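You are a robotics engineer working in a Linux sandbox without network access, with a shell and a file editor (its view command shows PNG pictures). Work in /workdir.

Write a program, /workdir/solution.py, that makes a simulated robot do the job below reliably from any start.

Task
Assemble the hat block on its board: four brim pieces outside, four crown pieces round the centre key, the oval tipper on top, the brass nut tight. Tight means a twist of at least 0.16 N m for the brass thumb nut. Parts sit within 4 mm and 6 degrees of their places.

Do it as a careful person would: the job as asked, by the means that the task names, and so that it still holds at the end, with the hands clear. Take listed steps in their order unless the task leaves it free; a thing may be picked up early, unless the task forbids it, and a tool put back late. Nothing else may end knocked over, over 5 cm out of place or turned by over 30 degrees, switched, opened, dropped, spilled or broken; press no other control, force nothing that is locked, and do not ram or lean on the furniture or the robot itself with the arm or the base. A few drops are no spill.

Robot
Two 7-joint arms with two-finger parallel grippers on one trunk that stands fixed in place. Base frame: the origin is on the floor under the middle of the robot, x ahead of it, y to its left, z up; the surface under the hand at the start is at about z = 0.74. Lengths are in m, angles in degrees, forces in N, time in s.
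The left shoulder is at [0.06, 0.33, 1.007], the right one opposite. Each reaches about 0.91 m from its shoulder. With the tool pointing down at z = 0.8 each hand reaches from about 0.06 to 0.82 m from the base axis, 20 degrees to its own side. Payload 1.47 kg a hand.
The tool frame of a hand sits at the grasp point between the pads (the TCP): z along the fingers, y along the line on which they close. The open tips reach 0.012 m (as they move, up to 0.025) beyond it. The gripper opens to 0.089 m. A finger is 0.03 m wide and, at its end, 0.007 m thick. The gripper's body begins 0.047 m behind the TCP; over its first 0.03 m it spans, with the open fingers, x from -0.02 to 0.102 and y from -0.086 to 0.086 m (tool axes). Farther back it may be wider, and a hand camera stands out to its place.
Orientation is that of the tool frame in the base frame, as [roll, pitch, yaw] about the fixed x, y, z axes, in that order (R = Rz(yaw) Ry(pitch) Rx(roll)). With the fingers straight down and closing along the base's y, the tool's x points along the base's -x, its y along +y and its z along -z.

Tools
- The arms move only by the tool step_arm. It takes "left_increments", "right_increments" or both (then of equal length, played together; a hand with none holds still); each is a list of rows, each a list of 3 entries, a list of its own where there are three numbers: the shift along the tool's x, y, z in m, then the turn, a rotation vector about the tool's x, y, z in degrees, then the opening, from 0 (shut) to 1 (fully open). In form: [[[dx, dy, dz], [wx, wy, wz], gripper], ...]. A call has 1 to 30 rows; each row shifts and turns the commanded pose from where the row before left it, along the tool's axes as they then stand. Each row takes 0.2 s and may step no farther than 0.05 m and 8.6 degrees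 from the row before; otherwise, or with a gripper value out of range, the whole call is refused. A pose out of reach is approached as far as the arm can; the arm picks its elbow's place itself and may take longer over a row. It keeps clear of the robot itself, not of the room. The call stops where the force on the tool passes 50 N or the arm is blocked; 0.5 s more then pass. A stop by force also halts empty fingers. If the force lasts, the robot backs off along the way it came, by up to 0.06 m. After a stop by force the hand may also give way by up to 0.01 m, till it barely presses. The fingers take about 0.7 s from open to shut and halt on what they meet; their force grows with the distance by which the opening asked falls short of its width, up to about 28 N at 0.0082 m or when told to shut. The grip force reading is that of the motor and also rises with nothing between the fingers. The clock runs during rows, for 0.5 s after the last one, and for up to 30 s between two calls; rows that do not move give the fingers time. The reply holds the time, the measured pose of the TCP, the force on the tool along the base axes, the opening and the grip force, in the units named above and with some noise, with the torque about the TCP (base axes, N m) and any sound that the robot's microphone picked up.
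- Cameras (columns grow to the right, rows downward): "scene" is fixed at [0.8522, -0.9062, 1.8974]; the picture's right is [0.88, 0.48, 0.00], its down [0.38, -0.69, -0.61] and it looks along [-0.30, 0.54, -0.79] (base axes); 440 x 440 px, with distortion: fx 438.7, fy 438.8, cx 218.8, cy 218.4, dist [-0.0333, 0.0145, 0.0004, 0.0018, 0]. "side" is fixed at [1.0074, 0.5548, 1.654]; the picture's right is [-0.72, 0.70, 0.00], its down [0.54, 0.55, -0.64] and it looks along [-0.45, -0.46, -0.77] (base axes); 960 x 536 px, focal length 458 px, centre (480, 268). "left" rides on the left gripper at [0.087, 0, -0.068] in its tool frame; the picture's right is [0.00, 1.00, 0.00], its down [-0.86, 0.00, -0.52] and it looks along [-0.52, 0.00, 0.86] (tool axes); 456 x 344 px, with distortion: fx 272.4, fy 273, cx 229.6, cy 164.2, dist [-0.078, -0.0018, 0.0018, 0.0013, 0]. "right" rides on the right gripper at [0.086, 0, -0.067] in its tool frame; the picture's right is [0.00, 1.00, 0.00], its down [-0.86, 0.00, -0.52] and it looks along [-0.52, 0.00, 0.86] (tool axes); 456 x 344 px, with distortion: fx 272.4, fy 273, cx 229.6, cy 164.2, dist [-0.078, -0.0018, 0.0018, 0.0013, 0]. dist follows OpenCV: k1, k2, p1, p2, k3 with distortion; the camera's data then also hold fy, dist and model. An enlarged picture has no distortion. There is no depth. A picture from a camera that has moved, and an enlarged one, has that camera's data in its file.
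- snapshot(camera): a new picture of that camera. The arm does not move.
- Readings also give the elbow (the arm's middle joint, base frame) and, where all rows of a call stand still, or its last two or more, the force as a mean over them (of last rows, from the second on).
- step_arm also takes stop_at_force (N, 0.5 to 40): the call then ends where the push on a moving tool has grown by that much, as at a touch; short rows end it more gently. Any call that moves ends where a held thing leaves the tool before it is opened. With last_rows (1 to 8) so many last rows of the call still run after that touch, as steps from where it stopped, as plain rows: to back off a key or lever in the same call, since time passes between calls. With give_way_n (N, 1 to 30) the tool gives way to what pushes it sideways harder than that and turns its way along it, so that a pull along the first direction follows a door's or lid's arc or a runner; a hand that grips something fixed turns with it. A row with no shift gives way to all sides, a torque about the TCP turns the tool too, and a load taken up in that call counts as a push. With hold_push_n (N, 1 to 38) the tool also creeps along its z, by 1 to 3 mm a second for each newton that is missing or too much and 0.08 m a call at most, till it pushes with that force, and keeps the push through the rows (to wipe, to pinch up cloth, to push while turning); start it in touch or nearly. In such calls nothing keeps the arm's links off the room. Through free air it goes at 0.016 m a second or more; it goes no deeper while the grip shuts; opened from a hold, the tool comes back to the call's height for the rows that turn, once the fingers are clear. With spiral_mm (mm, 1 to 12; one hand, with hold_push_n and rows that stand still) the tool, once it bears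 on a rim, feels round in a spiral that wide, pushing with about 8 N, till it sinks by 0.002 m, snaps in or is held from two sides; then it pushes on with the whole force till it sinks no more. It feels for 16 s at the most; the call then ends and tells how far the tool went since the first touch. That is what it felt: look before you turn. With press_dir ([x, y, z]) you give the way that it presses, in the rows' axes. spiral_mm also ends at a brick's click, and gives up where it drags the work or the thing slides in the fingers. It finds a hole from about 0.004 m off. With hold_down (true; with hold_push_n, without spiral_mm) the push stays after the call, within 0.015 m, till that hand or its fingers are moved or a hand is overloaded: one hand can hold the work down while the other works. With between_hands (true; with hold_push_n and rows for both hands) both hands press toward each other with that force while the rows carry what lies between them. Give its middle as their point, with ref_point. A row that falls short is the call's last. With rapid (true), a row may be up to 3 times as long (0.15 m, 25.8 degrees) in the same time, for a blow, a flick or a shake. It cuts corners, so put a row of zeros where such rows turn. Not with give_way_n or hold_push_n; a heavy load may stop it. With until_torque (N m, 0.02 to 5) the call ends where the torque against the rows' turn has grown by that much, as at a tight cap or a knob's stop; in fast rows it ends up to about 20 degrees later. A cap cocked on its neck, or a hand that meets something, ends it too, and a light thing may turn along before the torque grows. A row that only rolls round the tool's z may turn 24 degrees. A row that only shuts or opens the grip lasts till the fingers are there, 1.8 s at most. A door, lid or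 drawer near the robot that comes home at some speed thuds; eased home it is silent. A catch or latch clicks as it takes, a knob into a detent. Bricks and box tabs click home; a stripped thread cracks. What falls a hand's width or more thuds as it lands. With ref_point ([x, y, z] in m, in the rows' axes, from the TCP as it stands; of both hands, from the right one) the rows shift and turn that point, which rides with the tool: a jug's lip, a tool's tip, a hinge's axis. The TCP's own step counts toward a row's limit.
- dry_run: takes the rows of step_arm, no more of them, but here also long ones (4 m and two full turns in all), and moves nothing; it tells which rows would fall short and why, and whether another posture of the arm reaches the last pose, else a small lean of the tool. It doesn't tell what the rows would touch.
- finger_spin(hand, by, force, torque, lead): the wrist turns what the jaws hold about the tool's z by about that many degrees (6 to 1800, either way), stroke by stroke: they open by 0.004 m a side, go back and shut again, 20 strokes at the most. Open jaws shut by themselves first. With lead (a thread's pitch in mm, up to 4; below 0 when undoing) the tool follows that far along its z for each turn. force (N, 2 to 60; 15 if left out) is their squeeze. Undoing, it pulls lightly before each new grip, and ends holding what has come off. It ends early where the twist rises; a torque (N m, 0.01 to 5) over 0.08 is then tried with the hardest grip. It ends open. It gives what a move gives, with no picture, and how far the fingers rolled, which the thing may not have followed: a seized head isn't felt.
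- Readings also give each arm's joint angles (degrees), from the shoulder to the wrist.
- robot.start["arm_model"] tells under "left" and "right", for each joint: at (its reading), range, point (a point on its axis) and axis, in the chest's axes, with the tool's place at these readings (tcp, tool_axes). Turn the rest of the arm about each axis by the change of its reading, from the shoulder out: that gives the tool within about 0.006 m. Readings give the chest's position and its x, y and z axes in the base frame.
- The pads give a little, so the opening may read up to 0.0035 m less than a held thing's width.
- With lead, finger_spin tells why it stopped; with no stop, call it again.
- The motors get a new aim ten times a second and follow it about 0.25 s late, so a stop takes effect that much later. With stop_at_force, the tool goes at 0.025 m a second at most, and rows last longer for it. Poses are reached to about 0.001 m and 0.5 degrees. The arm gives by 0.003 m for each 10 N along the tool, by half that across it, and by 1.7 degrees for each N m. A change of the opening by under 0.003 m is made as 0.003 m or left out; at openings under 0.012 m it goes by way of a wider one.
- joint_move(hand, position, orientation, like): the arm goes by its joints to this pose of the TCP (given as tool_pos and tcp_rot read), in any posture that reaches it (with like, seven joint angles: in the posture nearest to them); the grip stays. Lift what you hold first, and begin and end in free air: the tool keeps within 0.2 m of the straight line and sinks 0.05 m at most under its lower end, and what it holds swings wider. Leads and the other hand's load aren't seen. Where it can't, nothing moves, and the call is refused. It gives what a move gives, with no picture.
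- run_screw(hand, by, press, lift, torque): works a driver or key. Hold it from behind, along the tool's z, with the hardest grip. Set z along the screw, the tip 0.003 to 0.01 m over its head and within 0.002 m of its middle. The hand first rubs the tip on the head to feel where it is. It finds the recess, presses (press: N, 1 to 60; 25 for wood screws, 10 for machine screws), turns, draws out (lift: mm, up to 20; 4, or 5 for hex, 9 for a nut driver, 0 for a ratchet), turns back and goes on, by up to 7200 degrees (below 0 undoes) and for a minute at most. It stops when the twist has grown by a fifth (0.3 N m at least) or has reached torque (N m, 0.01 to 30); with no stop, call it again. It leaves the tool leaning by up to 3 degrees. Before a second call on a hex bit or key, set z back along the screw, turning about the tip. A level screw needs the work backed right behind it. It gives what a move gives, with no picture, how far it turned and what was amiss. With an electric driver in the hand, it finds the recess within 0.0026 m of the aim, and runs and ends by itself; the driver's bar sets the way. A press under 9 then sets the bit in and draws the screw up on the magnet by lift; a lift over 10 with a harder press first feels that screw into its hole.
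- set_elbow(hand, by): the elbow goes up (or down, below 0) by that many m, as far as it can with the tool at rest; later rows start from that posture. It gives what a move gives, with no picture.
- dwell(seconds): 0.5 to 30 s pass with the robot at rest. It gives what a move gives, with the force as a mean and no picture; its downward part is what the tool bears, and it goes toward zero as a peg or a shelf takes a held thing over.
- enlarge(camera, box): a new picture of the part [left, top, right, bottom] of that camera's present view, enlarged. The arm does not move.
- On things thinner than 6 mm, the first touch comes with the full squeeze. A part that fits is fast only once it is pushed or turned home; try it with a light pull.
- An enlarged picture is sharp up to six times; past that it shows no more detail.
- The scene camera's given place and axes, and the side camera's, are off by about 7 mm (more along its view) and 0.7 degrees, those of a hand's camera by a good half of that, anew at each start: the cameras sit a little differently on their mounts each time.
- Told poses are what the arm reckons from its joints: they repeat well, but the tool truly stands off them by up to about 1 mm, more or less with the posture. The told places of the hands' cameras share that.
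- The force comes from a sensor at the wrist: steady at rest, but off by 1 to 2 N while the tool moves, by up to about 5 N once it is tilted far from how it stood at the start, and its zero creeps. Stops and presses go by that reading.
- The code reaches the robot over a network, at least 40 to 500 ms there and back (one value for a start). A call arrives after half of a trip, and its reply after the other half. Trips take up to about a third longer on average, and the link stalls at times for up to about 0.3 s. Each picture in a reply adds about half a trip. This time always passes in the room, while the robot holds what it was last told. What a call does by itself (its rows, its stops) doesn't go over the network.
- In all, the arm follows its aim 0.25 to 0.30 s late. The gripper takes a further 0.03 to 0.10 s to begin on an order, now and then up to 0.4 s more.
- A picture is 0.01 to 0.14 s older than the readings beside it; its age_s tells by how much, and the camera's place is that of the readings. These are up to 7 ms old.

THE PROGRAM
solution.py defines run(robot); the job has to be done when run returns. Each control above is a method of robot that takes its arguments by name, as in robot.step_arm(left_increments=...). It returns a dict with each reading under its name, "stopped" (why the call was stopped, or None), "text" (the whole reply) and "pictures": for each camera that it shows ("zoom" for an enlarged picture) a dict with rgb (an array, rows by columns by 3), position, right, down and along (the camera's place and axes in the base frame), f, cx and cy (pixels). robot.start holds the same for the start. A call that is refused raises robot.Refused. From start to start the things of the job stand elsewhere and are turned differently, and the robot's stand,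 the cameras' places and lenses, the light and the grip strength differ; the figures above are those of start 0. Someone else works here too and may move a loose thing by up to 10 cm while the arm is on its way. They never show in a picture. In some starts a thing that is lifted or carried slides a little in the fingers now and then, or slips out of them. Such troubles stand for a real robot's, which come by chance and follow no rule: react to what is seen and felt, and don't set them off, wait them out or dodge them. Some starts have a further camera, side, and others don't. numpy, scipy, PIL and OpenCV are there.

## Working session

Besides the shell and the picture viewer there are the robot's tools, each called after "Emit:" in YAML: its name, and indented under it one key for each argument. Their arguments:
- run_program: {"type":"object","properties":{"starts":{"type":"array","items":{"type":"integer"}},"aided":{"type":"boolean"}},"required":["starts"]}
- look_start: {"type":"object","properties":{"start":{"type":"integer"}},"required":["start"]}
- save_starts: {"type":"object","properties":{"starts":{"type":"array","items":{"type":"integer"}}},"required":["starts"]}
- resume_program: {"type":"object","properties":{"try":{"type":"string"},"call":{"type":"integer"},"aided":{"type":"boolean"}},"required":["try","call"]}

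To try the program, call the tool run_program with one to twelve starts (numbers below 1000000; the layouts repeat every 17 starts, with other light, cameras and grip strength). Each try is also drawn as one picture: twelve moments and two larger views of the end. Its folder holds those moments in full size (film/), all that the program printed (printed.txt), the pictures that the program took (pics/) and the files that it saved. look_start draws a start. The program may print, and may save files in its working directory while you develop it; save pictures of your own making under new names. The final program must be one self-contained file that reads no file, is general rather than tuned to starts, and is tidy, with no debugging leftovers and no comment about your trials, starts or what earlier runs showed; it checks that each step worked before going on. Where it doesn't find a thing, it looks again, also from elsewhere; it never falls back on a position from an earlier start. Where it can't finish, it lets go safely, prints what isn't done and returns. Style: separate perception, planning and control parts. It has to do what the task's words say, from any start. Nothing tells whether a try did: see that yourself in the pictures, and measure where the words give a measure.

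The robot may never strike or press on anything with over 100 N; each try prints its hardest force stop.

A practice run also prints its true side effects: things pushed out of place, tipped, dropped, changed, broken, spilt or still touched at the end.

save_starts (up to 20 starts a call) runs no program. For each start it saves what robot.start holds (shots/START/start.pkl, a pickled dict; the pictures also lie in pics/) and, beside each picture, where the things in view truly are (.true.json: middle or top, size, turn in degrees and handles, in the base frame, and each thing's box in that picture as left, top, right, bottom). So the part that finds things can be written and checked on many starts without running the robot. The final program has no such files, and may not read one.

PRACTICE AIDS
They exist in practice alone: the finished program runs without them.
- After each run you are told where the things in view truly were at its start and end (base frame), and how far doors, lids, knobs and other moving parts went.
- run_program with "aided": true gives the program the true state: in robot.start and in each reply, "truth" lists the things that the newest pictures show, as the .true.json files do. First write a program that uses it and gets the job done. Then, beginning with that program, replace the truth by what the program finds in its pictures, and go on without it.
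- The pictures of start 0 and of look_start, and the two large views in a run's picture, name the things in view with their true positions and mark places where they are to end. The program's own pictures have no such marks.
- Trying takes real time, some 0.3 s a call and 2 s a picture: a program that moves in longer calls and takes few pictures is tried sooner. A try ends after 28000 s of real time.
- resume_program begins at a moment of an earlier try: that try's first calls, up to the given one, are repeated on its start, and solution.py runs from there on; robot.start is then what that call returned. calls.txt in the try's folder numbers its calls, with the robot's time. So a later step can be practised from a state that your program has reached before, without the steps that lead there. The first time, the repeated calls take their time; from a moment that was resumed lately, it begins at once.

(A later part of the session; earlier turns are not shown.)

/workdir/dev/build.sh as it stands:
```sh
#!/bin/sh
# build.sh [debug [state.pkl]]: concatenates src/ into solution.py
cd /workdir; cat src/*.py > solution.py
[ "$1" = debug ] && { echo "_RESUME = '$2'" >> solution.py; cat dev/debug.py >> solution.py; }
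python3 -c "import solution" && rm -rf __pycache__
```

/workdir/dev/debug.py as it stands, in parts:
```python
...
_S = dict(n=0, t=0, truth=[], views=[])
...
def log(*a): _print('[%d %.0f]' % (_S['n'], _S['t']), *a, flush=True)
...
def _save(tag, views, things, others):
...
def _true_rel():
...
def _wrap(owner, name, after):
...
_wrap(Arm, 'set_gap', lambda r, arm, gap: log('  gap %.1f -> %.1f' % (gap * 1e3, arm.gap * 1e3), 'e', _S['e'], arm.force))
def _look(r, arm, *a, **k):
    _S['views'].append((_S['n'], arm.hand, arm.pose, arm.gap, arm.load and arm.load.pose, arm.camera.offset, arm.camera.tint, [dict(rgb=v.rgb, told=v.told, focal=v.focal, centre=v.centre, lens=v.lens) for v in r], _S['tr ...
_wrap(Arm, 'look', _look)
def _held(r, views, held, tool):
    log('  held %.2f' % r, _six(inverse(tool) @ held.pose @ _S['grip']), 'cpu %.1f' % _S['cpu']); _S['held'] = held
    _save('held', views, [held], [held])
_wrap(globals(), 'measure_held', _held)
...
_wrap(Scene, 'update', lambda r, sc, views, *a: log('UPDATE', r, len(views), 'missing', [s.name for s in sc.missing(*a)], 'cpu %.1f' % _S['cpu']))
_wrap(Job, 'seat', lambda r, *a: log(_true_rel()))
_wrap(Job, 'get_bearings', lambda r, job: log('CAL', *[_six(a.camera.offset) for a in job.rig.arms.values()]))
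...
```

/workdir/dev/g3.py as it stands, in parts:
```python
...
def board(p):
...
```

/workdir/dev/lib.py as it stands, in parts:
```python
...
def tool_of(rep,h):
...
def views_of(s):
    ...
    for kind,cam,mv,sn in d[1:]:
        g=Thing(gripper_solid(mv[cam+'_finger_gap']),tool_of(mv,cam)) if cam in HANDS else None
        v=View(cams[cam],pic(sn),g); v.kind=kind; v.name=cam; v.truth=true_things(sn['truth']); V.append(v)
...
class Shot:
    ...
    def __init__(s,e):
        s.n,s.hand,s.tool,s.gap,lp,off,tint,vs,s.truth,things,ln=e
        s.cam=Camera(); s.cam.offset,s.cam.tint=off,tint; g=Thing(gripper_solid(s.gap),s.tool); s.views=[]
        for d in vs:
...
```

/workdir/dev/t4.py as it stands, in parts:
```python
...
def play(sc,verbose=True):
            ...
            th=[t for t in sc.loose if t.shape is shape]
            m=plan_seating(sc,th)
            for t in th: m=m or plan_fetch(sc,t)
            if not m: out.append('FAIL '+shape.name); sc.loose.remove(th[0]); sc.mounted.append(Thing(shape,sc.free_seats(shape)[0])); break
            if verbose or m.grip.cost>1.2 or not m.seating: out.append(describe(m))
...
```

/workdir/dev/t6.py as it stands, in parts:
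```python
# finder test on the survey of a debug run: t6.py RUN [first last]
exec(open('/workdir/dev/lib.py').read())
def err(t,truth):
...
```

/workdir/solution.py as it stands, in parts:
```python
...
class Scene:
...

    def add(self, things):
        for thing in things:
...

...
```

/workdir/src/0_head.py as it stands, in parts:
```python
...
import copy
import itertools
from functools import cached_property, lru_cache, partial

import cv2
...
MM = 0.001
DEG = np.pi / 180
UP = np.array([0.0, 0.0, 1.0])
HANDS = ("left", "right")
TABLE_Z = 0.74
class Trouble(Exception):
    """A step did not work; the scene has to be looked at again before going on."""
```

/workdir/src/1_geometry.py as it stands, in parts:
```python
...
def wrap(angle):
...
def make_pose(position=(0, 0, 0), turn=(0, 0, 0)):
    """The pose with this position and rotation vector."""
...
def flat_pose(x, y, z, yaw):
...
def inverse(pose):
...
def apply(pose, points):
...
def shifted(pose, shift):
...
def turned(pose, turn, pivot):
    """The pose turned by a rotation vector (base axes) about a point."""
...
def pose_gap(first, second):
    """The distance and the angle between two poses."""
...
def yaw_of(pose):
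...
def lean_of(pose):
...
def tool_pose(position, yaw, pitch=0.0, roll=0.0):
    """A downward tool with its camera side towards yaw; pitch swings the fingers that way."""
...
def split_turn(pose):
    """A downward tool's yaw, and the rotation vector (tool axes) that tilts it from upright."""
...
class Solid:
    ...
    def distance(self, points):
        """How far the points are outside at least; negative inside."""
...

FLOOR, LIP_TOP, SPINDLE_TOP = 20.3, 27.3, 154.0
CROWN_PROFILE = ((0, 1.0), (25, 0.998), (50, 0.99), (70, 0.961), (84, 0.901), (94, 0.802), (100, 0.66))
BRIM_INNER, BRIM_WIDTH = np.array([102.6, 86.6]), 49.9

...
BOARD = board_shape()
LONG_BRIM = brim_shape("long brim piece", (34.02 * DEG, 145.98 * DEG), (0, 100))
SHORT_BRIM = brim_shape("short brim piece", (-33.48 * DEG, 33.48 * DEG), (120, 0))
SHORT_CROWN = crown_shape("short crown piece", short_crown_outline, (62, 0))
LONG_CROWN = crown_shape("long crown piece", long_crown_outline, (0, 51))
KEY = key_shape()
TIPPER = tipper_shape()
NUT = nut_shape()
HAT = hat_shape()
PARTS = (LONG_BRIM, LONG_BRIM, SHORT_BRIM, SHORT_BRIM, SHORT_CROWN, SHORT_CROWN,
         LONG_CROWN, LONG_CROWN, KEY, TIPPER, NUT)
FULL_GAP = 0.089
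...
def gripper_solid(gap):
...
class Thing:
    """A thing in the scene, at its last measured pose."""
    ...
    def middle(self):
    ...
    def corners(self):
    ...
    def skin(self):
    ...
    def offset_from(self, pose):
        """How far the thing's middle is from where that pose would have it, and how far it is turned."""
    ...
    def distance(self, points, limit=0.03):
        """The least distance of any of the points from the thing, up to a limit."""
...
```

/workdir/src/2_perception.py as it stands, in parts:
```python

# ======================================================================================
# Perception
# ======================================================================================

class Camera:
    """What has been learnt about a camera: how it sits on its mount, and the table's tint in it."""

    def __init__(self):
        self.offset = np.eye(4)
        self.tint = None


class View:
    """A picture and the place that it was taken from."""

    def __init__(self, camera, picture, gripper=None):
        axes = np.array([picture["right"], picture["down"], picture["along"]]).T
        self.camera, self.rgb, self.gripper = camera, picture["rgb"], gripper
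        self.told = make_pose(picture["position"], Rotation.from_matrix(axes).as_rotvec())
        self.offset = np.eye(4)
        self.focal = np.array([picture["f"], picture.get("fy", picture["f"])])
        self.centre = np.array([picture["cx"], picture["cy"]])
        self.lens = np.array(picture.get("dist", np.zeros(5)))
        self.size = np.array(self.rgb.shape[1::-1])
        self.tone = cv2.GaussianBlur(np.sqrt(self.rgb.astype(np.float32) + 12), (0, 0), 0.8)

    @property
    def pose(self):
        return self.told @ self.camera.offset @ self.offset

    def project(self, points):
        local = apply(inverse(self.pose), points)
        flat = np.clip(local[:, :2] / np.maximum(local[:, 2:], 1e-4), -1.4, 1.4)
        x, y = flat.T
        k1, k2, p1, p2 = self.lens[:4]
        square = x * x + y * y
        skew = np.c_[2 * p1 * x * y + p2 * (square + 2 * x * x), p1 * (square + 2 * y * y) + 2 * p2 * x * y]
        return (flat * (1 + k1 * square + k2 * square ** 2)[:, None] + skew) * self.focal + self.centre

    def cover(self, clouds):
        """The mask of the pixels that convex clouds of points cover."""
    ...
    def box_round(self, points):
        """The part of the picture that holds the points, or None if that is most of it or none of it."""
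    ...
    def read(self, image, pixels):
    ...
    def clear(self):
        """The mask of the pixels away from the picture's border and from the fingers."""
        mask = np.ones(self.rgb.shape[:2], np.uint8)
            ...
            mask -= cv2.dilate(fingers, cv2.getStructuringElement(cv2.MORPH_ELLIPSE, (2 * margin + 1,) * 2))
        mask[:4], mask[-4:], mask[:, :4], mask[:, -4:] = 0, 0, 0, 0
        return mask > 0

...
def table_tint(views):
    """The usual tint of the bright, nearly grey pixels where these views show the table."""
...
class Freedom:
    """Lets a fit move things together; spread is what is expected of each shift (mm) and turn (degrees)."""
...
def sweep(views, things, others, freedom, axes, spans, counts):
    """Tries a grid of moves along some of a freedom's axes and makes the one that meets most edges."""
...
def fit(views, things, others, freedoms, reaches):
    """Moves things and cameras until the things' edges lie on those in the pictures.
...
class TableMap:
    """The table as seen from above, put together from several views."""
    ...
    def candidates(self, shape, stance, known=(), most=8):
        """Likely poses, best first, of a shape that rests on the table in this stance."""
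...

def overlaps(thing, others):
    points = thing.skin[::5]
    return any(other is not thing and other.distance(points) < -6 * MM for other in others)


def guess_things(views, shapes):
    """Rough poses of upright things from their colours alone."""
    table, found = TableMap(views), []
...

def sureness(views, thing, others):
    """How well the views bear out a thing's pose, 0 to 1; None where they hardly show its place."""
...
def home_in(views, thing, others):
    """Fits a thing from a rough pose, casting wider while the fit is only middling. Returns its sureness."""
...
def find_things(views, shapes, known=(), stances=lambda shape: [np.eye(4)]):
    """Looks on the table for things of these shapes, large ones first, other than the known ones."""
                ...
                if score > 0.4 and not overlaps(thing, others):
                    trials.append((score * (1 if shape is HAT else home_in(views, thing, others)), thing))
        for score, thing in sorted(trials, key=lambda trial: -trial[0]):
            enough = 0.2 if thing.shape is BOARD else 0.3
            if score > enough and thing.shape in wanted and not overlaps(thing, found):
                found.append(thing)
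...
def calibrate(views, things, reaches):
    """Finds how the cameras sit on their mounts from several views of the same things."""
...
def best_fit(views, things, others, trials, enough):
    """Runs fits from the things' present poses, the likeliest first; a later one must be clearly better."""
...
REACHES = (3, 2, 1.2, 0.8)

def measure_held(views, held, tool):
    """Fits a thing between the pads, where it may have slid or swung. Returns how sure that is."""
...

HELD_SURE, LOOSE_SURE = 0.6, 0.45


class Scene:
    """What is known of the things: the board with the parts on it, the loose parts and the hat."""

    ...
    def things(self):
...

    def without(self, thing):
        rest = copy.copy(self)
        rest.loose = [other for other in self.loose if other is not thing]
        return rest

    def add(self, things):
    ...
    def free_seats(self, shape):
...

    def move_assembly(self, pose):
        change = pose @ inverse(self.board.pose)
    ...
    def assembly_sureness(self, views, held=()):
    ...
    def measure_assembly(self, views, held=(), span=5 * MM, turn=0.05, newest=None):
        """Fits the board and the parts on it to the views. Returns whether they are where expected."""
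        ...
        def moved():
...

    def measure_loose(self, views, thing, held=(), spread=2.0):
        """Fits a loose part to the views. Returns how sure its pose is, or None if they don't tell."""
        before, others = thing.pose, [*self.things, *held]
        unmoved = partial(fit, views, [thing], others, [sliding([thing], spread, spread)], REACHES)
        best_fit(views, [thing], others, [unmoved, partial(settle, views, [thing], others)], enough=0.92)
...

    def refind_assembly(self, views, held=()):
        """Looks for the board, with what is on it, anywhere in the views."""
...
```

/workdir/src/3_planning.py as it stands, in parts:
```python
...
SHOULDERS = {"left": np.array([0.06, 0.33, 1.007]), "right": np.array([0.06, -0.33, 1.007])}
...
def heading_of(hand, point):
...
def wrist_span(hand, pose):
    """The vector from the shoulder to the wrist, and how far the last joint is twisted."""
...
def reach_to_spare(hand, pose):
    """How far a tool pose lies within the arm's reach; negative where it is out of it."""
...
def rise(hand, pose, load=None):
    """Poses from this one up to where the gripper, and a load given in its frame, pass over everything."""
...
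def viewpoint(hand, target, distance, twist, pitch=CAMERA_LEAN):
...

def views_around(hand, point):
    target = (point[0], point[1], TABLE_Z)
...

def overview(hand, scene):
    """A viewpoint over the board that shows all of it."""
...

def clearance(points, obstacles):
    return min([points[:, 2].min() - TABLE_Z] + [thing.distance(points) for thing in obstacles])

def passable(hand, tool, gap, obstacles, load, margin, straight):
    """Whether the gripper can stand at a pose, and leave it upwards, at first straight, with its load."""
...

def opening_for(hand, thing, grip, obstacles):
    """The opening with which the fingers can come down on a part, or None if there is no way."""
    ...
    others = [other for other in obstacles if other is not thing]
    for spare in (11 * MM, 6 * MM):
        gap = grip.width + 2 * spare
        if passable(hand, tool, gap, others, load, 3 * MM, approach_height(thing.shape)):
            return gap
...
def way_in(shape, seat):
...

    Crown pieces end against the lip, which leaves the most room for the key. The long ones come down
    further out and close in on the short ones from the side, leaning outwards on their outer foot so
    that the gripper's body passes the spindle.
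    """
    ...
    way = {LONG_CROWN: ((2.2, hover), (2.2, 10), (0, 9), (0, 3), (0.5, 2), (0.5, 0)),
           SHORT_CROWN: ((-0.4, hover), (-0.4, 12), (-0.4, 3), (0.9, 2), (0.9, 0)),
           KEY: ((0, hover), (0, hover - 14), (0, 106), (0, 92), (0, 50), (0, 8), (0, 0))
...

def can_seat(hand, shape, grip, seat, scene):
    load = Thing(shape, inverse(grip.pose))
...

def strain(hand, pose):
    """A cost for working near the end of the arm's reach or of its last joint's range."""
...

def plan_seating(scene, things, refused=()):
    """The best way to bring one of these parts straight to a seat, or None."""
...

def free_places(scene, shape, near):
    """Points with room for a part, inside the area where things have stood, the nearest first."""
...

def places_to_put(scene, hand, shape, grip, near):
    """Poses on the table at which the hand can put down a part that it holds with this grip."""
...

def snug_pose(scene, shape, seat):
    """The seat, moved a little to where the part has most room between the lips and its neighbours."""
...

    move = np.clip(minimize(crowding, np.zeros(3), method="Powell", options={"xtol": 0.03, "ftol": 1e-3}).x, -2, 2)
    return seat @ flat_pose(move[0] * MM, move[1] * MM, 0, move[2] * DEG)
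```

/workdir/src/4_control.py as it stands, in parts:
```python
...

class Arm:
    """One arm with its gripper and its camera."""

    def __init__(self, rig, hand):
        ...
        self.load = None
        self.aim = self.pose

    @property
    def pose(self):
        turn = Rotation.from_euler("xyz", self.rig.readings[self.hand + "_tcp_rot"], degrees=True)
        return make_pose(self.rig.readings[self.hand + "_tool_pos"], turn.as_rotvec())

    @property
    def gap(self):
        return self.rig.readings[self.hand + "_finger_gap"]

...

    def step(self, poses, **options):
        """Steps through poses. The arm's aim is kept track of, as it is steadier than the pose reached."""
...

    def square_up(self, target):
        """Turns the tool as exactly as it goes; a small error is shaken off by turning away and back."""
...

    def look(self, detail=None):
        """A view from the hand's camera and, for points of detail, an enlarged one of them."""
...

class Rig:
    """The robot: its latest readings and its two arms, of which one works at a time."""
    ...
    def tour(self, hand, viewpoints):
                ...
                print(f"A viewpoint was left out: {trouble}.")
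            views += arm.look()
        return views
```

```bash
cd /workdir; python3 - <<'E'
def sub(p, old, new, cnt=1):
    s=open(p).read(); assert s.count(old)>=1, (p, old); open(p,'w').write(s.replace(old,new) if cnt==0 else s.replace(old,new,cnt))
def between(p, a, b, new):
    s=open(p).read(); i=s.index(a); j=s.index(b,i) if b else len(s); open(p,'w').write(s[:i]+new+s[j:])
H,G,P,L,C,J=['src/%s.py'%n for n in ('0_head','1_geometry','2_perception','3_planning','4_control','5_job')]
sub(H,"import itertools\n","import itertools\nfrom collections import Counter\n")
sub(H,'''before going on."""
''','''before going on."""


class Impasse(Exception):
    """The job cannot be finished."""
''')
# perception
sub(P,'''    """A picture and the place that it was taken from."""

    def __init__(self, camera, picture, gripper=None):''','''    """A picture, the place that it was taken from, and convex clouds of points that block its sight."""

    def __init__(self, camera, picture, screens=()):''')
sub(P,'self.camera, self.rgb, self.gripper = camera, picture["rgb"], gripper','self.camera, self.rgb, self.screens = camera, picture["rgb"], screens')
between(P,'''        """The mask of the pixels away from the picture's border''','''        mask[:4]''','''        """The mask of the pixels away from the picture's border and from what blocks its sight."""
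        margin = cv2.getStructuringElement(cv2.MORPH_ELLIPSE, (2 * int(self.focal[0] * 0.025) + 1,) * 2)
        mask = 1 - cv2.dilate(self.cover(self.screens), margin)
''')
between(P,"def overlaps(","def guess_things",'''def overlaps(thing, others):
    cores = apply(thing.pose, [corners.mean(axis=0) for corners in thing.shape.corners])
    points = np.r_[thing.skin[::5], cores]
    return any(other is not thing and other.distance(points) < -6 * MM for other in others)


''')
sub(P,'''                    trials.append((score * (1 if shape is HAT else home_in(views, thing, others)), thing))
        for score, thing in sorted(trials, key=lambda trial: -trial[0]):
            enough = 0.2 if thing.shape is BOARD else 0.3
            if score > enough and thing.shape in wanted and not overlaps(thing, found):''','''                    sure = 1 if shape is HAT else home_in(views, thing, others)
                    if sure > (0.3 if shape is BOARD else LOOSE_SURE):
                        trials.append((score * sure, thing))
        for _, thing in sorted(trials, key=lambda trial: -trial[0]):
            if thing.shape in wanted and not overlaps(thing, found):''')
sub(P,'''

HELD_SURE, LOOSE_SURE = 0.6, 0.45
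''','')
sub(P,'''class Camera:
    """What has''','''HELD_SURE, LOOSE_SURE = 0.6, 0.45


class Camera:
    """What has''')
between(P,"def measure_held(","class Scene:",'''def measure_held(views, held, tool, others):
    """Fits a thing between the pads, where it may have slid or swung. Returns how sure that is."""
    def unmoved():
        fit(views, [held], others, [Freedom([held], tool, (0.5, 1, 2, 2, 3, 3))], REACHES)

    def slid(swing):
        held.pose = turned(held.pose, tool[:3, 1] * swing * DEG, tool[:3, 3])
        freedom = Freedom([held], tool, (8, 1, 8, 3, 10, 4))
        sweep(views, [held], others, freedom, (0, 2, 4), (15 * MM, 15 * MM, 8 * DEG), (21, 21, 17))
        fit(views, [held], others, [freedom], REACHES)

    best_fit(views, [held], others, [unmoved, partial(slid, 0)], enough=0.92)
    if (sureness(views, held, others) or 0) < HELD_SURE:
        swings = [partial(slid, swing) for swing in (14, -14, 28, -28, 42, -42)]
        best_fit(views, [held], others, [unmoved, *swings], enough=HELD_SURE)
    return sureness(views, held, others) or 0


''')
sub(P,'''    def without(self, thing):
        rest = copy.copy(self)
        rest.loose = [other for other in self.loose if other is not thing]
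        return rest
''','''    def altered(self, without=None, extra=()):
        """A copy of the scene that lacks a loose part or has further ones."""
        other = copy.copy(self)
        other.loose = [thing for thing in (*self.loose, *extra) if thing is not without]
        return other
''')
sub(P,'''    def move_assembly(self, pose):''','''    def misfit(self, thing):
        """How far a part is from the nearest seat for its shape, and how far it is turned against it."""
        return min(thing.offset_from(seat) for seat in self.seats(thing.shape))

    def move_assembly(self, pose):''')
between(P,"    def refind_assembly(",None,'''    def measure_nut(self, views):
        """How far the nut on the spindle is above its seat, or None if it is not seen there."""
        nut = self.mounted[-1]
        freedom = Freedom([nut], nut.pose, (0.5, 0.5, 8, 0, 0, 0))
        sweep(views, [nut], self.things, freedom, (2,), (9 * MM,), (19,))
        fit(views, self.assembly, self.things, [Freedom(self.assembly, self.board.pose, (1, 1, 1, 0, 0, 0)), freedom],
            REACHES[1:])
        if (sureness(views, nut, self.things) or 0) < LOOSE_SURE:
            return None
        return nut.pose[2, 3] - self.seats(NUT)[0][2, 3]

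    def refind_assembly(self, views):
        """Looks for the board, with what is on it, anywhere in the views."""
        before = self.board.pose
        for _, pose in TableMap(views).candidates(BOARD, np.eye(4), most=4):
            turn = wrap(2 * (yaw_of(pose) - yaw_of(before))) / 2
            for yaw in (0, turn, turn - 10 * DEG, turn + 10 * DEG):
                self.move_assembly(flat_pose(*pose[:3, 3], yaw_of(before) + yaw))
                if self.measure_assembly(views, span=12 * MM, turn=3):
                    return True
        self.move_assembly(before)
        return False

    def update(self, views, held=()):
        """Brings all that the views show up to date. Returns whether the board's place is known."""
        board_known = self.board is None or self.assembly_sureness(views) is None
        board_known = board_known or self.measure_assembly(views, turn=1) or self.refind_assembly(views)
        marks = [self.measure_loose(views, thing) for thing in self.loose]
        self.loose = [thing for thing, sure in zip(self.loose, marks) if sure is None or sure >= LOOSE_SURE]
        self.add(find_things(views, self.missing(held), self.things))
        return board_known and self.board is not None
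''')
sub(P,'''    def measure_loose(self, views, thing, held=(), spread=2.0):''','''    def measure_loose(self, views, thing, spread=2.0):''')
sub(P,'''        before, others = thing.pose, [*self.things, *held]
        unmoved''','''        before, others = thing.pose, self.things
        unmoved''')
# planning
between(L,"def views_around(","def overview",'''def views_around(hand, point, level):
    """Viewpoints round a point of the table; with a level tool for a hand that holds something."""
    return [viewpoint(hand, (point[0], point[1], TABLE_Z), 0.42 if level else 0.46, twist * DEG, 0 if level else pitch * DEG)
            for twist, pitch in ((-50, 20), (0, 31), (50, 20))]


''')
between(L,"def clearance(","def passable","")
sub(L,'''    for spare in (11 * MM, 6 * MM):
        gap = grip.width + 2 * spare
        if passable(hand, tool, gap, others, load, 3 * MM, approach_height(thing.shape)):''','''    for spare, margin in ((11, 3), (6, 3), (4, 2), (2.5, 0.7))[:4 if cramped else 2]:
        gap = grip.width + 2 * spare * MM
        if passable(hand, tool, gap, others, load, margin * MM, approach_height(thing.shape)):''')
sub(L,"def opening_for(hand, thing, grip, obstacles):","def opening_for(hand, thing, grip, obstacles, cramped):")
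sub(L,'''           SHORT_CROWN: ((-0.4''','''           SHORT_BRIM: ((2.5, hover), (2.5, 11), (0, 10), (0, 0)),
           NUT: ((0, hover), (0, 15), (0, THREAD_START)),
           SHORT_CROWN: ((-0.4''')
sub(L,'''    Crown pieces end against the lip, which leaves the most room for the key. The long ones come down
    further out and close in on the short ones from the side, leaning outwards on their outer foot so
    that the gripper's body passes the spindle.''','''    Pieces that go between two others come down further out and close in on them from the side. Crown
    pieces end against the lip, which leaves the most room for the key; the long ones lean outwards on
    their outer foot so that the gripper's body passes the spindle.''')
sub(G,"FLOOR, LIP_TOP, SPINDLE_TOP = 20.3, 27.3, 154.0\n","FLOOR, LIP_TOP, SPINDLE_TOP = 20.3, 27.3, 154.0\nTHREAD_START, THREAD_LEAD = 8.7, 1.25\n")
between(L,"def can_seat(","def strain",'''def can_seat(hand, shape, grip, seat, scene, margin=0.7 * MM):
    """Whether a part that is held with this grip can be put on that seat; the nut also has to be spun there."""
    load = Thing(shape, inverse(grip.pose))
    tool = way_in(shape, seat)[-1] @ grip.pose
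    if shape is NUT and (abs(wrist_span(hand, tool)[1]) > 60 * DEG or np.linalg.norm(load.middle[:2]) > 3 * MM
                         or np.pi - lean_of(grip.pose) > 4 * DEG):
        return False
    return passable(hand, tool, grip.width + 2 * RELEASE_SPARE, scene.things, load, margin, hover_height(shape))


''')
between(L,"def plan_seating(","def free_places",'''def takes(scene, shape, fetching, failures):
    """Each part of this shape with each hand and grip that reach it, and a cost that grows with past failures."""
    for thing, hand, grip in itertools.product(scene.loose, HANDS, grips_for(shape, fetching)):
        if thing.shape is shape and failures[hand, grip] < 3 and reach_to_spare(hand, thing.pose @ grip.pose) > 0:
            cost = grip.cost + strain(hand, thing.pose @ grip.pose) + 0.3 * (hand != nearest_hand(thing.middle))
            yield cost + max(0, failures[hand, grip] - 1), hand, thing, grip


def plan_seating(scene, shape, failures, cramped=False):
    """The best way to bring a part of this shape straight to a seat, or None."""
    seats = scene.free_seats(shape)
    options = [(cost + strain(hand, seat @ grip.pose), hand, thing, grip, seat)
               for cost, hand, thing, grip in takes(scene, shape, False, failures) for seat in seats
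               if reach_to_spare(hand, seat @ grip.pose) > 0]
    for _, hand, thing, grip, seat in sorted(options, key=lambda option: option[0]):
        opening = opening_for(hand, thing, grip, scene.things, cramped)
        if opening and can_seat(hand, shape, grip, seat, scene.altered(without=thing)):
            return Move(hand, thing, grip, opening, seat, True)
    return None


''')
between(L,"def places_to_put(","def snug_pose",'''def places_to_put(scene, hand, shape, grip):
    """Poses on the table, well within the hand's reach, at which it can put down a part with this grip."""
    load = Thing(shape, inverse(grip.pose))
    for spot in free_places(scene, shape, (scene.board.middle + SHOULDERS[hand]) / 2)[:120:3]:
        for twist in (0, 45, -45, 90, -90, 130, -130):
            yaw = heading_of(hand, spot) + twist * DEG - split_turn(grip.pose)[0]
            place = flat_pose(*spot, TABLE_Z, yaw)
            if passable(hand, place @ grip.pose, grip.width + 0.014, scene.things, load, 3 * MM, 0.03):
                yield place


def handy_place(scene, hand, shape, grip, wanted):
    """A place for a part in the hand such that one of the wanted shape can then go to its seat, or None."""
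    for place in itertools.islice(places_to_put(scene, hand, shape, grip), 60):
        if plan_seating(scene.altered(extra=[Thing(shape, place)]), wanted, Counter()):
            return place
    return None


def plan_shift(scene, thing, wanted, failures, cramped):
    """A way to move a part over the table so that one of the wanted shape can then go to its seat, or None."""
    options = sorted(takes(scene, thing.shape, True, failures), key=lambda option: option[0])
    options = ((hand, grip, opening_for(hand, thing, grip, scene.things, cramped))
               for _, hand, part, grip in options if part is thing)
    for hand, grip, opening in itertools.islice((option for option in options if option[2]), 3):
        place = handy_place(scene.altered(without=thing), hand, thing.shape, grip, wanted)
        if place is not None:
            return Move(hand, thing, grip, opening, place, False)
    return None


def possible_moves(scene, shape, failures):
    """Moves that bring a part of this shape nearer to its seat, the most direct first; None for each lack of one."""
    for cramped in (False, True):
        yield plan_seating(scene, shape, failures, cramped)
        for thing in scene.loose:
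            if thing.shape is shape and thing.pose[2, 3] < TABLE_Z + 0.01 or cramped and thing.shape is shape:
                yield plan_shift(scene, thing, shape, failures, cramped)
    for thing in scene.loose:
        if thing.shape is not shape and plan_seating(scene.altered(without=thing), shape, failures):
            yield plan_shift(scene, thing, shape, failures, True)


''')
sub(L,"options={\"xtol\": 0.03, \"ftol\": 1e-3}).x, -2, 2)","options={\"xtol\": 0.03, \"ftol\": 1e-3}).x, -1.2, 1.2)")
# control
between(C,"        self.aim = self.pose\n        if self.load and self.opening == 0","    def step(",'''        self.aim = self.pose
        stopped = reply["stopped"]
        if self.load and self.gap > 0.012 and "left the tool" in (stopped or ""):
            self.step([self.aim] * 3)
        if self.load and self.gap < 0.012:
            self.load = None
            raise Trouble("the part left the fingers")
        return stopped

''')
sub(C,'''    def square_up(self, target):''','''    def spin(self, degrees):
        """Turns the nut between the jaws along its thread. Returns whether it has become tight."""
        self.load = None
        stopped = self.call("finger_spin", hand=self.hand, by=degrees, force=15, torque=TIGHTENING_TORQUE,
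                            lead=float(np.copysign(THREAD_LEAD, degrees)))
        self.opening = min(1.0, self.gap / FULL_GAP)
        return "torque" in (stopped or "")

    def square_up(self, target):''')
sub(C,'''class Arm:
''','''TIGHTENING_TORQUE = 0.25


class Arm:
''')
between(C,"    def look(self","class Rig:",'''    def look(self, detail=None, past_load=False):
        """A view from the hand's camera and, for points of detail, an enlarged one of them."""
        screens = [apply(self.pose, cloud) for cloud in gripper_solid(self.gap).in_view]
        screens += [apply(held.pose, cloud) for held in self.held() if past_load for cloud in held.shape.corners]
        views = [View(self.camera, self.robot.snapshot(camera=self.hand)["pictures"][self.hand], screens)]
        box = None if detail is None else views[0].box_round(detail)
        if box:
            views.append(View(self.camera, self.robot.enlarge(camera=self.hand, box=box)["pictures"]["zoom"], screens))
        return views


''')
sub(C,"            views += arm.look()\n","            views += arm.look(past_load=True)\n")
open(J,'w').write('''

# ======================================================================================
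# The job
# ======================================================================================

class Job:
    """Finds the parts and mounts them one by one, looking again whenever something is amiss."""

    MOST_SETBACKS = 25
    NUDGES = np.array([(0, 0, 0), (0, 0, 0), (0.8, 0, 0), (-0.8, 0, 0), (0, 0.8, 0), (0, -0.8, 0)]) * MM

    def __init__(self, robot):
        self.rig, self.scene = Rig(robot), Scene()
        self.arm, self.grip = self.rig.arms["right"], None
        self.failures = Counter()
        self.rounds = self.setbacks = 0
        self.tight = False

    def work(self):
        """Goes on step by step until the nut is tight, taking stock anew after each trouble."""
        self.get_bearings()
        while True:
            try:
                if self.setbacks:
                    self.take_stock()
                self.inspect()
                while not self.tight:
                    self.advance()
                return
            except Trouble as trouble:
                self.setbacks += 1
                if self.setbacks > self.MOST_SETBACKS:
                    raise Impasse(f"too much went wrong; at last {trouble}") from None
                print(f"Looking again, because {trouble}.")

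    def advance(self):
        shapes = self.unmounted()
        if not shapes:
            self.tighten()
            return
        move = self.plan(shapes[0])
        self.arm, self.grip = self.rig.arms[move.hand], move.grip
        self.failures[move.hand, move.grip] += 1
        self.take(move)
        if move.seating:
            self.seat(move.goal)
        else:
            self.put_down(move.goal)
        self.failures.clear()

    def unmounted(self):
        shapes = list(PARTS)
        for thing in self.scene.mounted:
            shapes.remove(thing.shape)
        return shapes

    def finish(self):
        """Leaves the hands empty and clear of the work, and says what is not done."""
        steps = [self.put_aside] * 3 + [partial(self.rig.park, arm) for arm in self.rig.arms.values()]
        for step in steps:
            try:
                step()
            except Trouble as trouble:
                print(f"While clearing away, {trouble}.")
        for shape in self.unmounted():
            print(f"Not done: a {shape.name} is not on the board.")
        print("The hat block is assembled and its nut is tight." if self.tight else "Not done: the nut is not tight.")

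    # Looking

    def survey(self):
        views = [view for hand in HANDS for view in self.rig.tour(hand, survey_views(hand, self.rounds))]
        self.rounds += 1
        return views

    def get_bearings(self):
        """Calibrates the hands' cameras on the things on the table and finds those things."""
        views = self.survey()
        for arm in self.rig.arms.values():
            arm.camera.tint = table_tint([view for view in views if view.camera is arm.camera])
        calibrate(views, guess_things(views, [LONG_BRIM, LONG_CROWN, SHORT_BRIM] * 2), (12, 9, 6, 4, 3, 2))
        self.scene.update(views)
        calibrate(views, self.scene.things, (3, 2, 1.5, 1))
        if set(self.scene.missing()) - {HAT}:
            self.search()

    def look_around(self, point):
        """Looks at the table round a point from three sides. Returns whether the board's place is known."""
        arm = self.arm
        return self.scene.update(self.rig.tour(arm.hand, views_around(arm.hand, point, bool(arm.load))), arm.held())

    def search(self):
        """Looks over the whole table, each time from other places, until the board and the next part are found."""
        for _ in range(3):
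            board_known = self.scene.update(self.survey())
            missing = Counter(self.scene.missing())
            lacking = [shape for shape in self.unmounted()[:1] if missing[shape] == self.unmounted().count(shape)]
            if board_known and not lacking:
                return
        raise Impasse(f"the {lacking[0].name if board_known else BOARD.name} was not found")

    def take_stock(self):
        """Frees the hand and finds out where everything is now."""
        point = self.arm.pose[:3, 3]
        self.put_aside()
        if not self.look_around(point) or set(self.scene.missing()) - {HAT}:
            self.search()

    def inspect(self, newest=None):
        """Checks from above that the board is where it was and that the parts on it are in their places."""
        scene = self.scene
        self.arm.travel(overview(self.arm.hand, scene))
        views = self.arm.look(newest and newest.corners)
        if not scene.measure_assembly(views, turn=1 if newest else 3, newest=newest):
            raise Trouble("the board is not where it was")
        for thing in scene.mounted:
            sure = sureness(views, thing, scene.things)
            if sure is not None and sure < (0.35 if thing is newest else 0.15):
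                scene.mounted.remove(thing)
                raise Trouble(f"the {thing.shape.name} is not seen in its seat")
        if newest and (np.array(scene.misfit(newest)) > (3 * MM, 4 * DEG)).any():
            scene.mounted.remove(newest)
            scene.loose.append(newest)
            raise Trouble(f"the {newest.shape.name} does not sit well")

    def plan(self, shape):
        if not any(thing.shape is shape for thing in self.scene.loose):
            self.search()
        move = next(filter(None, possible_moves(self.scene, shape, self.failures)), None)
        if not move:
            self.failures.clear()
            raise Trouble(f"no way was found to take the {shape.name}")
        return move

    # Handling

    def take(self, move):
        """Looks at the part from close by, grips it and lifts it."""
        arm, thing, grip = self.arm, move.thing, move.grip
        approach = approach_height(thing.shape)
        above = shifted(thing.pose @ grip.pose, approach * UP)
        arm.travel(above)
        arm.set_gap(FULL_GAP)
        arm.glide(([above] + rise(arm.hand, above))[-1])
        sure = self.scene.measure_loose(arm.look(), thing)
        if sure is not None and sure < LOOSE_SURE:
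            raise Trouble(f"the {thing.shape.name} is not where it was")
        arm.set_gap(move.opening)
        arm.descend(shifted(thing.pose @ grip.pose, approach * UP))
        if (self.scene.measure_loose(arm.look(), thing, spread=0.4) or 0) < LOOSE_SURE:
            raise Trouble(f"the {thing.shape.name} is not where it was")
        arm.creep(shifted(thing.pose @ grip.pose, (approach - 0.012) * UP))
        arm.creep(thing.pose @ grip.pose)
        arm.set_gap(0)
        if abs(arm.gap + 1.5 * MM - grip.width) > 5 * MM:
            arm.set_gap(move.opening)
            raise Trouble(f"the fingers did not close on the {thing.shape.name} as they should")
        self.scene.loose.remove(thing)
        arm.load = Thing(thing.shape, inverse(arm.pose) @ thing.pose)
        arm.glide(shifted(arm.aim, 0.02 * UP))

    def check_load(self, views):
        """Measures how the part lies in the fingers. Returns whether it was made out there."""
        held, = self.arm.held()
        if measure_held(views, held, self.arm.pose, self.scene.things) < 0.35:
            return False
        self.arm.load.pose = inverse(self.arm.pose) @ held.pose
        return True

    def present_grip(self):
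        return Grip(inverse(self.arm.load.pose), self.grip.width, 0)

    def aim(self, goal):
        """Measures the part and the board from where the hand stands. Returns the seat, or None if the board has gone."""
        arm, shape = self.arm, self.arm.load.shape
        views = arm.look(np.r_[Thing(shape, goal).corners, arm.held()[0].corners])
        if not self.check_load(views):
            raise Trouble(f"the {shape.name} is not seen in the fingers")
        if not self.scene.measure_assembly(views, arm.held()):
            return None
        seat = self.nearest_seat(goal)
        if not can_seat(arm.hand, shape, self.present_grip(), seat, self.scene, margin=-1.5 * MM):
            raise Trouble(f"the {shape.name} has to be gripped anew")
        return snug_pose(self.scene, shape, seat)

    def nearest_seat(self, goal):
        return min(self.scene.free_seats(self.arm.load.shape), key=lambda seat: sum(pose_gap(seat, goal)))

    def hover(self, goal):
        """Carries the part to just above its seat, following the board if that was moved. Returns the seat."""
        arm, shape = self.arm, self.arm.load.shape
        for _ in range(3):
            for go in (arm.travel, arm.descend):
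                go(way_in(shape, goal)[0] @ inverse(arm.load.pose))
                seat = self.aim(goal)
                if seat is None:
                    break
                goal = seat
            else:
                return goal
            print("The board is not where it was.")
            if not self.look_around(self.scene.board.middle) or not arm.load:
                break
            goal = self.nearest_seat(goal)
        raise Trouble("the board is not where it was")

    def seat(self, goal):
        """Lowers the part in the hand into its seat, trying a little to each side if it does not go in."""
        arm, shape = self.arm, self.arm.load.shape
        goal = self.hover(goal)
        for nudge in self.NUDGES:
            top, *way = way_in(shape, goal @ make_pose(nudge))
            ready = shifted(top, -2 * MM * UP) @ inverse(arm.load.pose)
            arm.creep(ready)
            arm.square_up(ready)
            self.lower(way)
            self.check_load(arm.look())
            held, = arm.held()
            heights = held.corners[:, 2] - Thing(shape, way[-1]).corners[:, 2]
            if heights.mean() < 2.5 * MM and heights.max() < 5 * MM:
                self.leave_seated(Thing(shape, flat_pose(*held.pose[:2, 3], goal[2, 3], yaw_of(held.pose))))
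                return
            print(f"The {shape.name} did not go in; trying again.")
            arm.glide(arm.toward(top))
            goal = self.aim(goal)
            if goal is None:
                raise Trouble("the board is not where it was")
        raise Trouble(f"the {shape.name} would not go into its seat")

    def lower(self, way):
        """Follows the way in until the part rests on something; a part that goes over a peg feels for it."""
        arm, found = self.arm, np.zeros(3)
        for pose in [*way[:-1], shifted(way[-1], -3 * MM * UP)]:
            pose = shifted(pose, found)
            if arm.toward(pose)[2, 3] > arm.pose[2, 3] + 2 * MM or not arm.feel(arm.toward(pose), 1.5 * MM, 4):
                continue
            seated = arm.held()[0].pose[2, 3] < way[-1][2, 3] + 1.8 * MM
            if seated or arm.load.shape not in (KEY, TIPPER, NUT) or not arm.wiggle():
                return
            found += (arm.held()[0].pose - pose)[:3, 3] * (1, 1, 0)

    def leave_seated(self, thing):
        """Lets go of a part in its seat and checks it. The nut is given its first turns instead."""
        self.scene.mounted.append(thing)
        if thing.shape is NUT:
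            thing.pose = shifted(thing.pose, THREAD_START * MM * UP)
            self.arm.spin(360)
            return
        self.arm.let_go(RELEASE_SPARE)
        self.arm.creep(shifted(self.arm.aim, approach_height(thing.shape) * UP))
        self.inspect(thing)

    def put_down(self, place):
        """Stands the part in the hand on the table."""
        arm, shape = self.arm, self.arm.load.shape
        arm.travel(shifted(place @ inverse(arm.load.pose), 0.02 * UP))
        self.check_load(arm.look())
        tool = place @ inverse(arm.load.pose)
        arm.descend(shifted(tool, 0.05 * UP))
        if not arm.feel(shifted(tool, 0.01 * UP)):
            arm.feel(shifted(tool, -0.02 * UP), 1.5 * MM, 4)
        self.scene.add([Thing(shape, place)])
        arm.let_go(6 * MM)
        arm.creep(shifted(arm.aim, approach_height(shape) * UP))

    def put_aside(self):
        """Puts down what a trouble has left in the hand, if possible where it can be taken anew."""
        arm = self.arm
        if arm.load:
            arm.ascend()
            self.check_load(arm.look())
            shape, grip = arm.load.shape, self.present_grip()
            place = handy_place(self.scene, arm.hand, shape, grip, shape)
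            if place is None:
                place = next(places_to_put(self.scene, arm.hand, shape, grip), None)
            if place is None:
                spot = free_places(self.scene, shape, SHOULDERS[arm.hand] + (0.4, 0, 0))[0]
                place = flat_pose(*spot, TABLE_Z, heading_of(arm.hand, spot) - split_turn(grip.pose)[0])
            self.put_down(place)

    def nut_height(self):
        """Measures how far the nut still has to go down the spindle."""
        nut = self.scene.mounted[-1]
        height = self.scene.measure_nut(self.arm.look(nut.corners))
        if height is None:
            self.scene.mounted.remove(nut)
            raise Trouble("the nut is not on the spindle")
        return height

    def reach_for_nut(self):
        """Sets the open jaws round the nut on the spindle."""
        arm, nut = self.arm, self.scene.mounted[-1]
        near = np.linalg.norm(arm.pose[:3, 3] - nut.middle) < 0.04
        position = nut.pose[:3, 3] + self.grip.pose[2, 3] * UP
        tool = tool_pose(position, split_turn(arm.pose)[0] if near else heading_of(arm.hand, position))
        if not near:
            arm.travel(tool)
            arm.set_gap(0.06)
            arm.descend(tool)
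        elif pose_gap(arm.pose, tool)[0] > MM:
            arm.creep(tool)

    def tighten(self):
        """Runs the nut down until it is tight, measuring after each spell of turning how far it has come."""
        arm = self.arm
        self.reach_for_nut()
        for _ in range(6):
            height = self.nut_height()
            self.reach_for_nut()
            if arm.spin(int(np.clip(360 * height / (THREAD_LEAD * MM) + 700, 700, 1300))):
                break
        else:
            raise Trouble("the nut does not get tight")
        if self.nut_height() > 2.5 * MM:
            arm.spin(-720)
            arm.set_gap(0.06)
            raise Trouble("the nut bound before it was down")
        arm.set_gap(0.06)
        arm.creep(shifted(arm.aim, approach_height(NUT) * UP))
        self.inspect()
        self.tight = True


def run(robot):
    job = Job(robot)
    try:
        job.work()
    except Impasse as impasse:
        print(f"Giving up, because {impasse}.")
    finally:
        job.finish()
''')
# dev
D='dev/debug.py'
sub(D,"def _held(r, views, held, tool):","def _held(r, views, held, tool, others):")
sub(D,"_save('held', views, [held], [held])","_save('held', views, [held], [held, *others])")
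sub(D,"_wrap(Job, 'seat', lambda r, *a: log(_true_rel()))","""_wrap(Job, 'inspect', lambda r, job, *a: log('INSP', ' '.join('%.2f' % (sureness(_S['last'], t, job.scene.things) or -1) for t in job.scene.mounted), _true_rel()))
_wrap(Scene, 'measure_nut', lambda r, sc, views: (log('  nut', r and '%.1f' % (r * 1e3), '%.2f' % (sureness(views, sc.mounted[-1], sc.things) or -1), _true_rel().split('tn')[-1]), _save('nut', views, sc.assembly, sc.things)))
def _say(*a):
    log('SAY', *a)
    log('  TRUTH', ' '.join('%s%s y%s t%s' % (''.join(w[0] for w in t['name'].split()), t['centre'], t.get('yaw'), t.get('tilt')) for t in _S['truth'] if t['name'] in _NAMES and t.get('tilt')))
print = _say""")
sub(D,"def _look(r, arm, *a, **k):\n","def _look(r, arm, *a, **k):\n    _S['last'] = r\n")
B='dev/lib.py'
sub(B,"g=Thing(gripper_solid(mv[cam+'_finger_gap']),tool_of(mv,cam)) if cam in HANDS else None","g=[apply(tool_of(mv,cam),c) for c in gripper_solid(mv[cam+'_finger_gap']).in_view] if cam in HANDS else []")
sub(B,"g=Thing(gripper_solid(s.gap),s.tool);","g=[apply(s.tool,c) for c in gripper_solid(s.gap).in_view];")
T='dev/t4.py'
between(T,"            m=plan_seating","            if not m:","            m=next(filter(None,possible_moves(sc,shape,Counter())),None)\n")
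E
export OMP_NUM_THREADS=1 OPENBLAS_NUM_THREADS=1; dev/build.sh debug; python3 dev/t4.py 0 1 2 3 4 5 6 7 8 9 10 11 12 13 14 15 16 | cut -c1-300;  python3 dev/t6.py 1 | cut -c1-300
```

```text
0 2s long brim l c0.0 p0 r0 at(0,11) o73  | long brim l c0.0 p0 r0 at(0,11) o73  | short bri l c0.5 p8 r-0 at(7,-1) o73  | short bri l c0.5 p-8 r-0 at(7,-1) o73  | short cro r c0.0 p0 r0 at(-4,-0) o76  | short cro r c0.0 p0 r0 at(-4,0) o76  | long crow r c0.3 p0 r0 at(14,3) o75  | long crow r c0.3 p
1 1s 
2 1s 
3 1s 
4 1s 
5 1s short bri l c3.9 p30 r-0 at(-3,-44) o73 
6 2s short bri l c4.5 p38 r-0 at(3,-27) o73 FETCH[0.4  0.21]
7 1s 
8 1s short bri l c1.5 p15 r-0 at(5,17) o73  | long crow r c1.6 p22 r-0 at(1,3) o75 
9 1s 
10 1s 
11 1s 
12 1s 
13 1s short bri l c1.6 p22 r-0 at(7,2) o73 
14 1s 
15 1s 
16 1s 
1
  guess lbp(5,10,4) lbp(1,1,-3) lcp(9,-4,4) lcp(24,9,-17) sbp(6,3,-4) sbp(6,7,-2)
  cal [ 4.6  1.7  1.8 -0.2  0.1 -0.1] [ 3.4 -1.1 11.7 -0.2 -0.2 -0.1]
  cal [ 3.7  1.4  2.6 -0.3  0.2 -0. ] [ 2.9 -0.6 11.6 -0.2 -0.1 -0.2]
   13 lbp(2,-1,0)0.85 ?0.33 lbp(2,-1,0)0.79 lcp(1,-1,0)0.93 b(1,-1,-0)0.61 lcp(1,-0,-1)0.88 sbp(3,-2,0)0.79 sbp(3,-1,0)0.78 scp(1,0,0)0.88 scp(1,-0,-0)0.89 ck(0,-1,0)0.80 tn(1,-0,3)0.73 t(1,-1,0)0.91 24s
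```

```bash
cd /workdir; cat > dev/ed.py <<'E'
def sub(p, old, new, cnt=1):
    s=open(p).read(); assert s.count(old)>=1, (p, old); open(p,'w').write(s.replace(old,new) if cnt==0 else s.replace(old,new,cnt))
def between(p, a, b, new):
    s=open(p).read(); i=s.index(a); j=s.index(b,i) if b else len(s); open(p,'w').write(s[:i]+new+s[j:])
H,G,P,L,C,J=['/workdir/src/%s.py'%n for n in ('0_head','1_geometry','2_perception','3_planning','4_control','5_job')]
D='/workdir/dev/debug.py'
E
python3 - <<'E'
exec(open('/workdir/dev/ed.py').read())
between(L,"def takes(","def free_places",'''def takes(thing, fetching, failures):
    """Each hand and grip that reach a part, with a cost that grows with their past failures."""
    for hand, grip in itertools.product(HANDS, grips_for(thing.shape, fetching)):
        if failures[hand, grip] < 3 and reach_to_spare(hand, thing.pose @ grip.pose) > 0:
            cost = grip.cost + strain(hand, thing.pose @ grip.pose) + 0.3 * (hand != nearest_hand(thing.middle))
            yield cost + max(0, failures[hand, grip] - 1), hand, grip


def plan_seating(scene, things, failures, cramped=False):
    """The best way to bring one of these parts straight to a seat, or None."""
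    options = [(cost + strain(hand, seat @ grip.pose), hand, thing, grip, seat)
               for thing in things for seat in scene.free_seats(thing.shape)
               for cost, hand, grip in takes(thing, False, failures) if reach_to_spare(hand, seat @ grip.pose) > 0]
    for _, hand, thing, grip, seat in sorted(options, key=lambda option: option[0]):
        if can_seat(hand, thing.shape, grip, seat, scene.without(thing)):
            opening = opening_for(hand, thing, grip, scene.things, cramped)
            if opening:
                return Move(hand, thing, grip, opening, seat, True)
    return None


''')
between(L,"def handy_place(","def snug_pose",'''def handy_place(scene, hand, shape, grip, wanted=()):
    """A place for a part in the hand such that it, or else a wanted one, can then go to its seat; or None."""
    for place in itertools.islice(places_to_put(scene, hand, shape, grip), 60):
        after = copy.copy(scene)
        after.loose = [*scene.loose, Thing(shape, place)]
        if plan_seating(after, wanted or after.loose[-1:], Counter()):
            return place
    return None


def plan_shift(scene, thing, failures, cramped, wanted=()):
    """A way to move a part to a handy place on the table, or None."""
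    options = ((hand, grip, opening_for(hand, thing, grip, scene.things, cramped))
               for _, hand, grip in sorted(takes(thing, True, failures), key=lambda option: option[0]))
    for hand, grip, opening in itertools.islice((option for option in options if option[2]), 3):
        place = handy_place(scene.without(thing), hand, thing.shape, grip, wanted)
        if place is not None:
            return Move(hand, thing, grip, opening, place, False)
    return None


def possible_moves(scene, shape, failures):
    """Moves towards mounting a part of this shape, the most direct first; None stands for each that fails.

    A loose part that lies on the board is dealt with first. Last comes clearing another part out of the way.
    """
    strays = [thing for thing in scene.loose if thing.corners[:, 2].min() > TABLE_Z + 0.01]
    things = strays or [thing for thing in scene.loose if thing.shape is shape]
    for cramped in (False, True)[bool(strays):]:
        yield plan_seating(scene, [thing for thing in things if thing.shape is shape], failures, cramped)
        for thing in things:
            yield plan_shift(scene, thing, failures, cramped)
    for other in scene.loose:
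        if other not in things and plan_seating(scene.without(other), things, failures):
            yield plan_shift(scene, other, failures, True, wanted=things)


''')
between(P,"    def altered(","    def add(",'''    def without(self, thing):
        rest = copy.copy(self)
        rest.loose = [other for other in self.loose if other is not thing]
        return rest

''')
sub(J,"handy_place(self.scene, arm.hand, shape, grip, shape)","handy_place(self.scene, arm.hand, shape, grip)")
E
export OMP_NUM_THREADS=1 OPENBLAS_NUM_THREADS=1; dev/build.sh debug; python3 dev/t4.py 5 6 8 | cut -c1-300; python3 -m pyflakes solution.py 2>&1 | head
```

```text
5 2s short bri l c3.9 p30 r-0 at(-3,-44) o73 
6 2s short bri l c4.5 p38 r-0 at(3,-27) o73 FETCH[0.4  0.21]
8 1s short bri l c1.5 p15 r-0 at(5,17) o73  | long crow r c1.6 p22 r-0 at(1,3) o75 
python3.13: No module named pyflakes
```

Emit:
run_program:
  starts: [6,8]
  aided: true

```text
start 6: the program ran to its end; ended at 1569 s after 888 calls; force stops 0; side effects: none; picture: runs/017_start6/film.png
truly, at the start (base frame, m): block board middle [0.5, -0.02, 0.817], turned -90.0 degrees; long brim piece middle [0.372, 0.318, 0.751], turned 94.0 degrees; long brim piece middle [0.527, 0.302, 0.751], turned -94.0 degrees; short brim piece middle [0.684, 0.236, 0.751], turned 33.0 degrees; short brim piece middle [0.869, 0.302, 0.751], turned 143.0 degrees; short crown piece middle [0.39, -0.553, 0.79], turned -137.0 degrees; short crown piece middle [0.474, -0.26, 0.79], turned -47.0 degrees; long crown piece middle [0.666, -0.293, 0.79], turned 147.0 degrees; long crown piece middle [0.665, -0.501, 0.79], turned 27.0 degrees; centre key block middle [0.515, -0.479, 0.798], turned -97.0 degrees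; oval tipper middle [0.355, -0.287, 0.75], turned -100.0 degrees; brass thumb nut middle [0.386, -0.43, 0.75], turned 27.0 degrees
truly, at the end (base frame, m): block board middle [0.5, -0.02, 0.817], turned -90.0 degrees; long brim piece middle [0.408, -0.02, 0.771], turned 90.0 degrees; long brim piece middle [0.592, -0.02, 0.771], turned -90.0 degrees; short brim piece middle [0.501, 0.099, 0.771], turned 90.0 degrees; short brim piece middle [0.5, -0.14, 0.771], turned -90.0 degrees; short crown piece middle [0.499, -0.084, 0.81], turned -90.0 degrees; short crown piece middle [0.5, 0.044, 0.81], turned 90.0 degrees; long crown piece middle [0.555, -0.02, 0.81], turned -90.0 degrees; long crown piece middle [0.445, -0.02, 0.81], turned 90.0 degrees; centre key block middle [0.5, -0.02, 0.818], turned 89.0 degrees; oval tipper middle [0.501, -0.02, 0.87], turned -91.0 degrees; brass thumb nut middle [0.386, -0.43, 0.75], turned 27.0 degrees

start 8: the program ran to its end; ended at 930 s after 552 calls; force stops 0; side effects: none; picture: runs/017_start8/film.png
truly, at the start (base frame, m): block board middle [0.596, 0.098, 0.817], turned -99.0 degrees; long brim piece middle [0.413, 0.444, 0.751], turned 91.0 degrees; long brim piece middle [0.558, 0.457, 0.751], turned -72.0 degrees; short brim piece middle [0.822, 0.369, 0.751], turned 67.0 degrees; short brim piece middle [0.742, 0.55, 0.751], turned -138.0 degrees; short crown piece middle [0.519, -0.149, 0.79], turned -86.0 degrees; short crown piece middle [0.518, -0.291, 0.79], turned 54.0 degrees; long crown piece middle [0.774, -0.133, 0.79], turned 175.0 degrees; long crown piece middle [0.702, -0.272, 0.79], turned -161.0 degrees; centre key block middle [0.704, -0.408, 0.798],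 turned 123.0 degrees; oval tipper middle [0.378, -0.202, 0.75], turned 113.0 degrees; brass thumb nut middle [0.521, -0.39, 0.75], turned -144.0 degrees
truly, at the end (base frame, m): block board middle [0.596, 0.098, 0.817], turned -99.0 degrees; long brim piece middle [0.688, 0.083, 0.771], turned -99.0 degrees; long brim piece middle [0.505, 0.112, 0.771], turned 81.0 degrees; short brim piece middle [0.616, 0.215, 0.771], turned 81.0 degrees; short brim piece middle [0.579, -0.021, 0.771], turned -99.0 degrees; short crown piece middle [0.587, 0.035, 0.81], turned -98.0 degrees; short crown piece middle [0.606, 0.161, 0.81], turned 82.0 degrees; long crown piece middle [0.651, 0.089, 0.81], turned -98.0 degrees; long crown piece middle [0.542, 0.106, 0.81], turned 82.0 degrees; centre key block middle [0.596, 0.098, 0.818], turned -98.0 degrees; oval tipper middle [0.597, 0.098, 0.87], turned -98.0 degrees; brass thumb nut middle [0.521, -0.39, 0.75], turned -144.0 degrees
```

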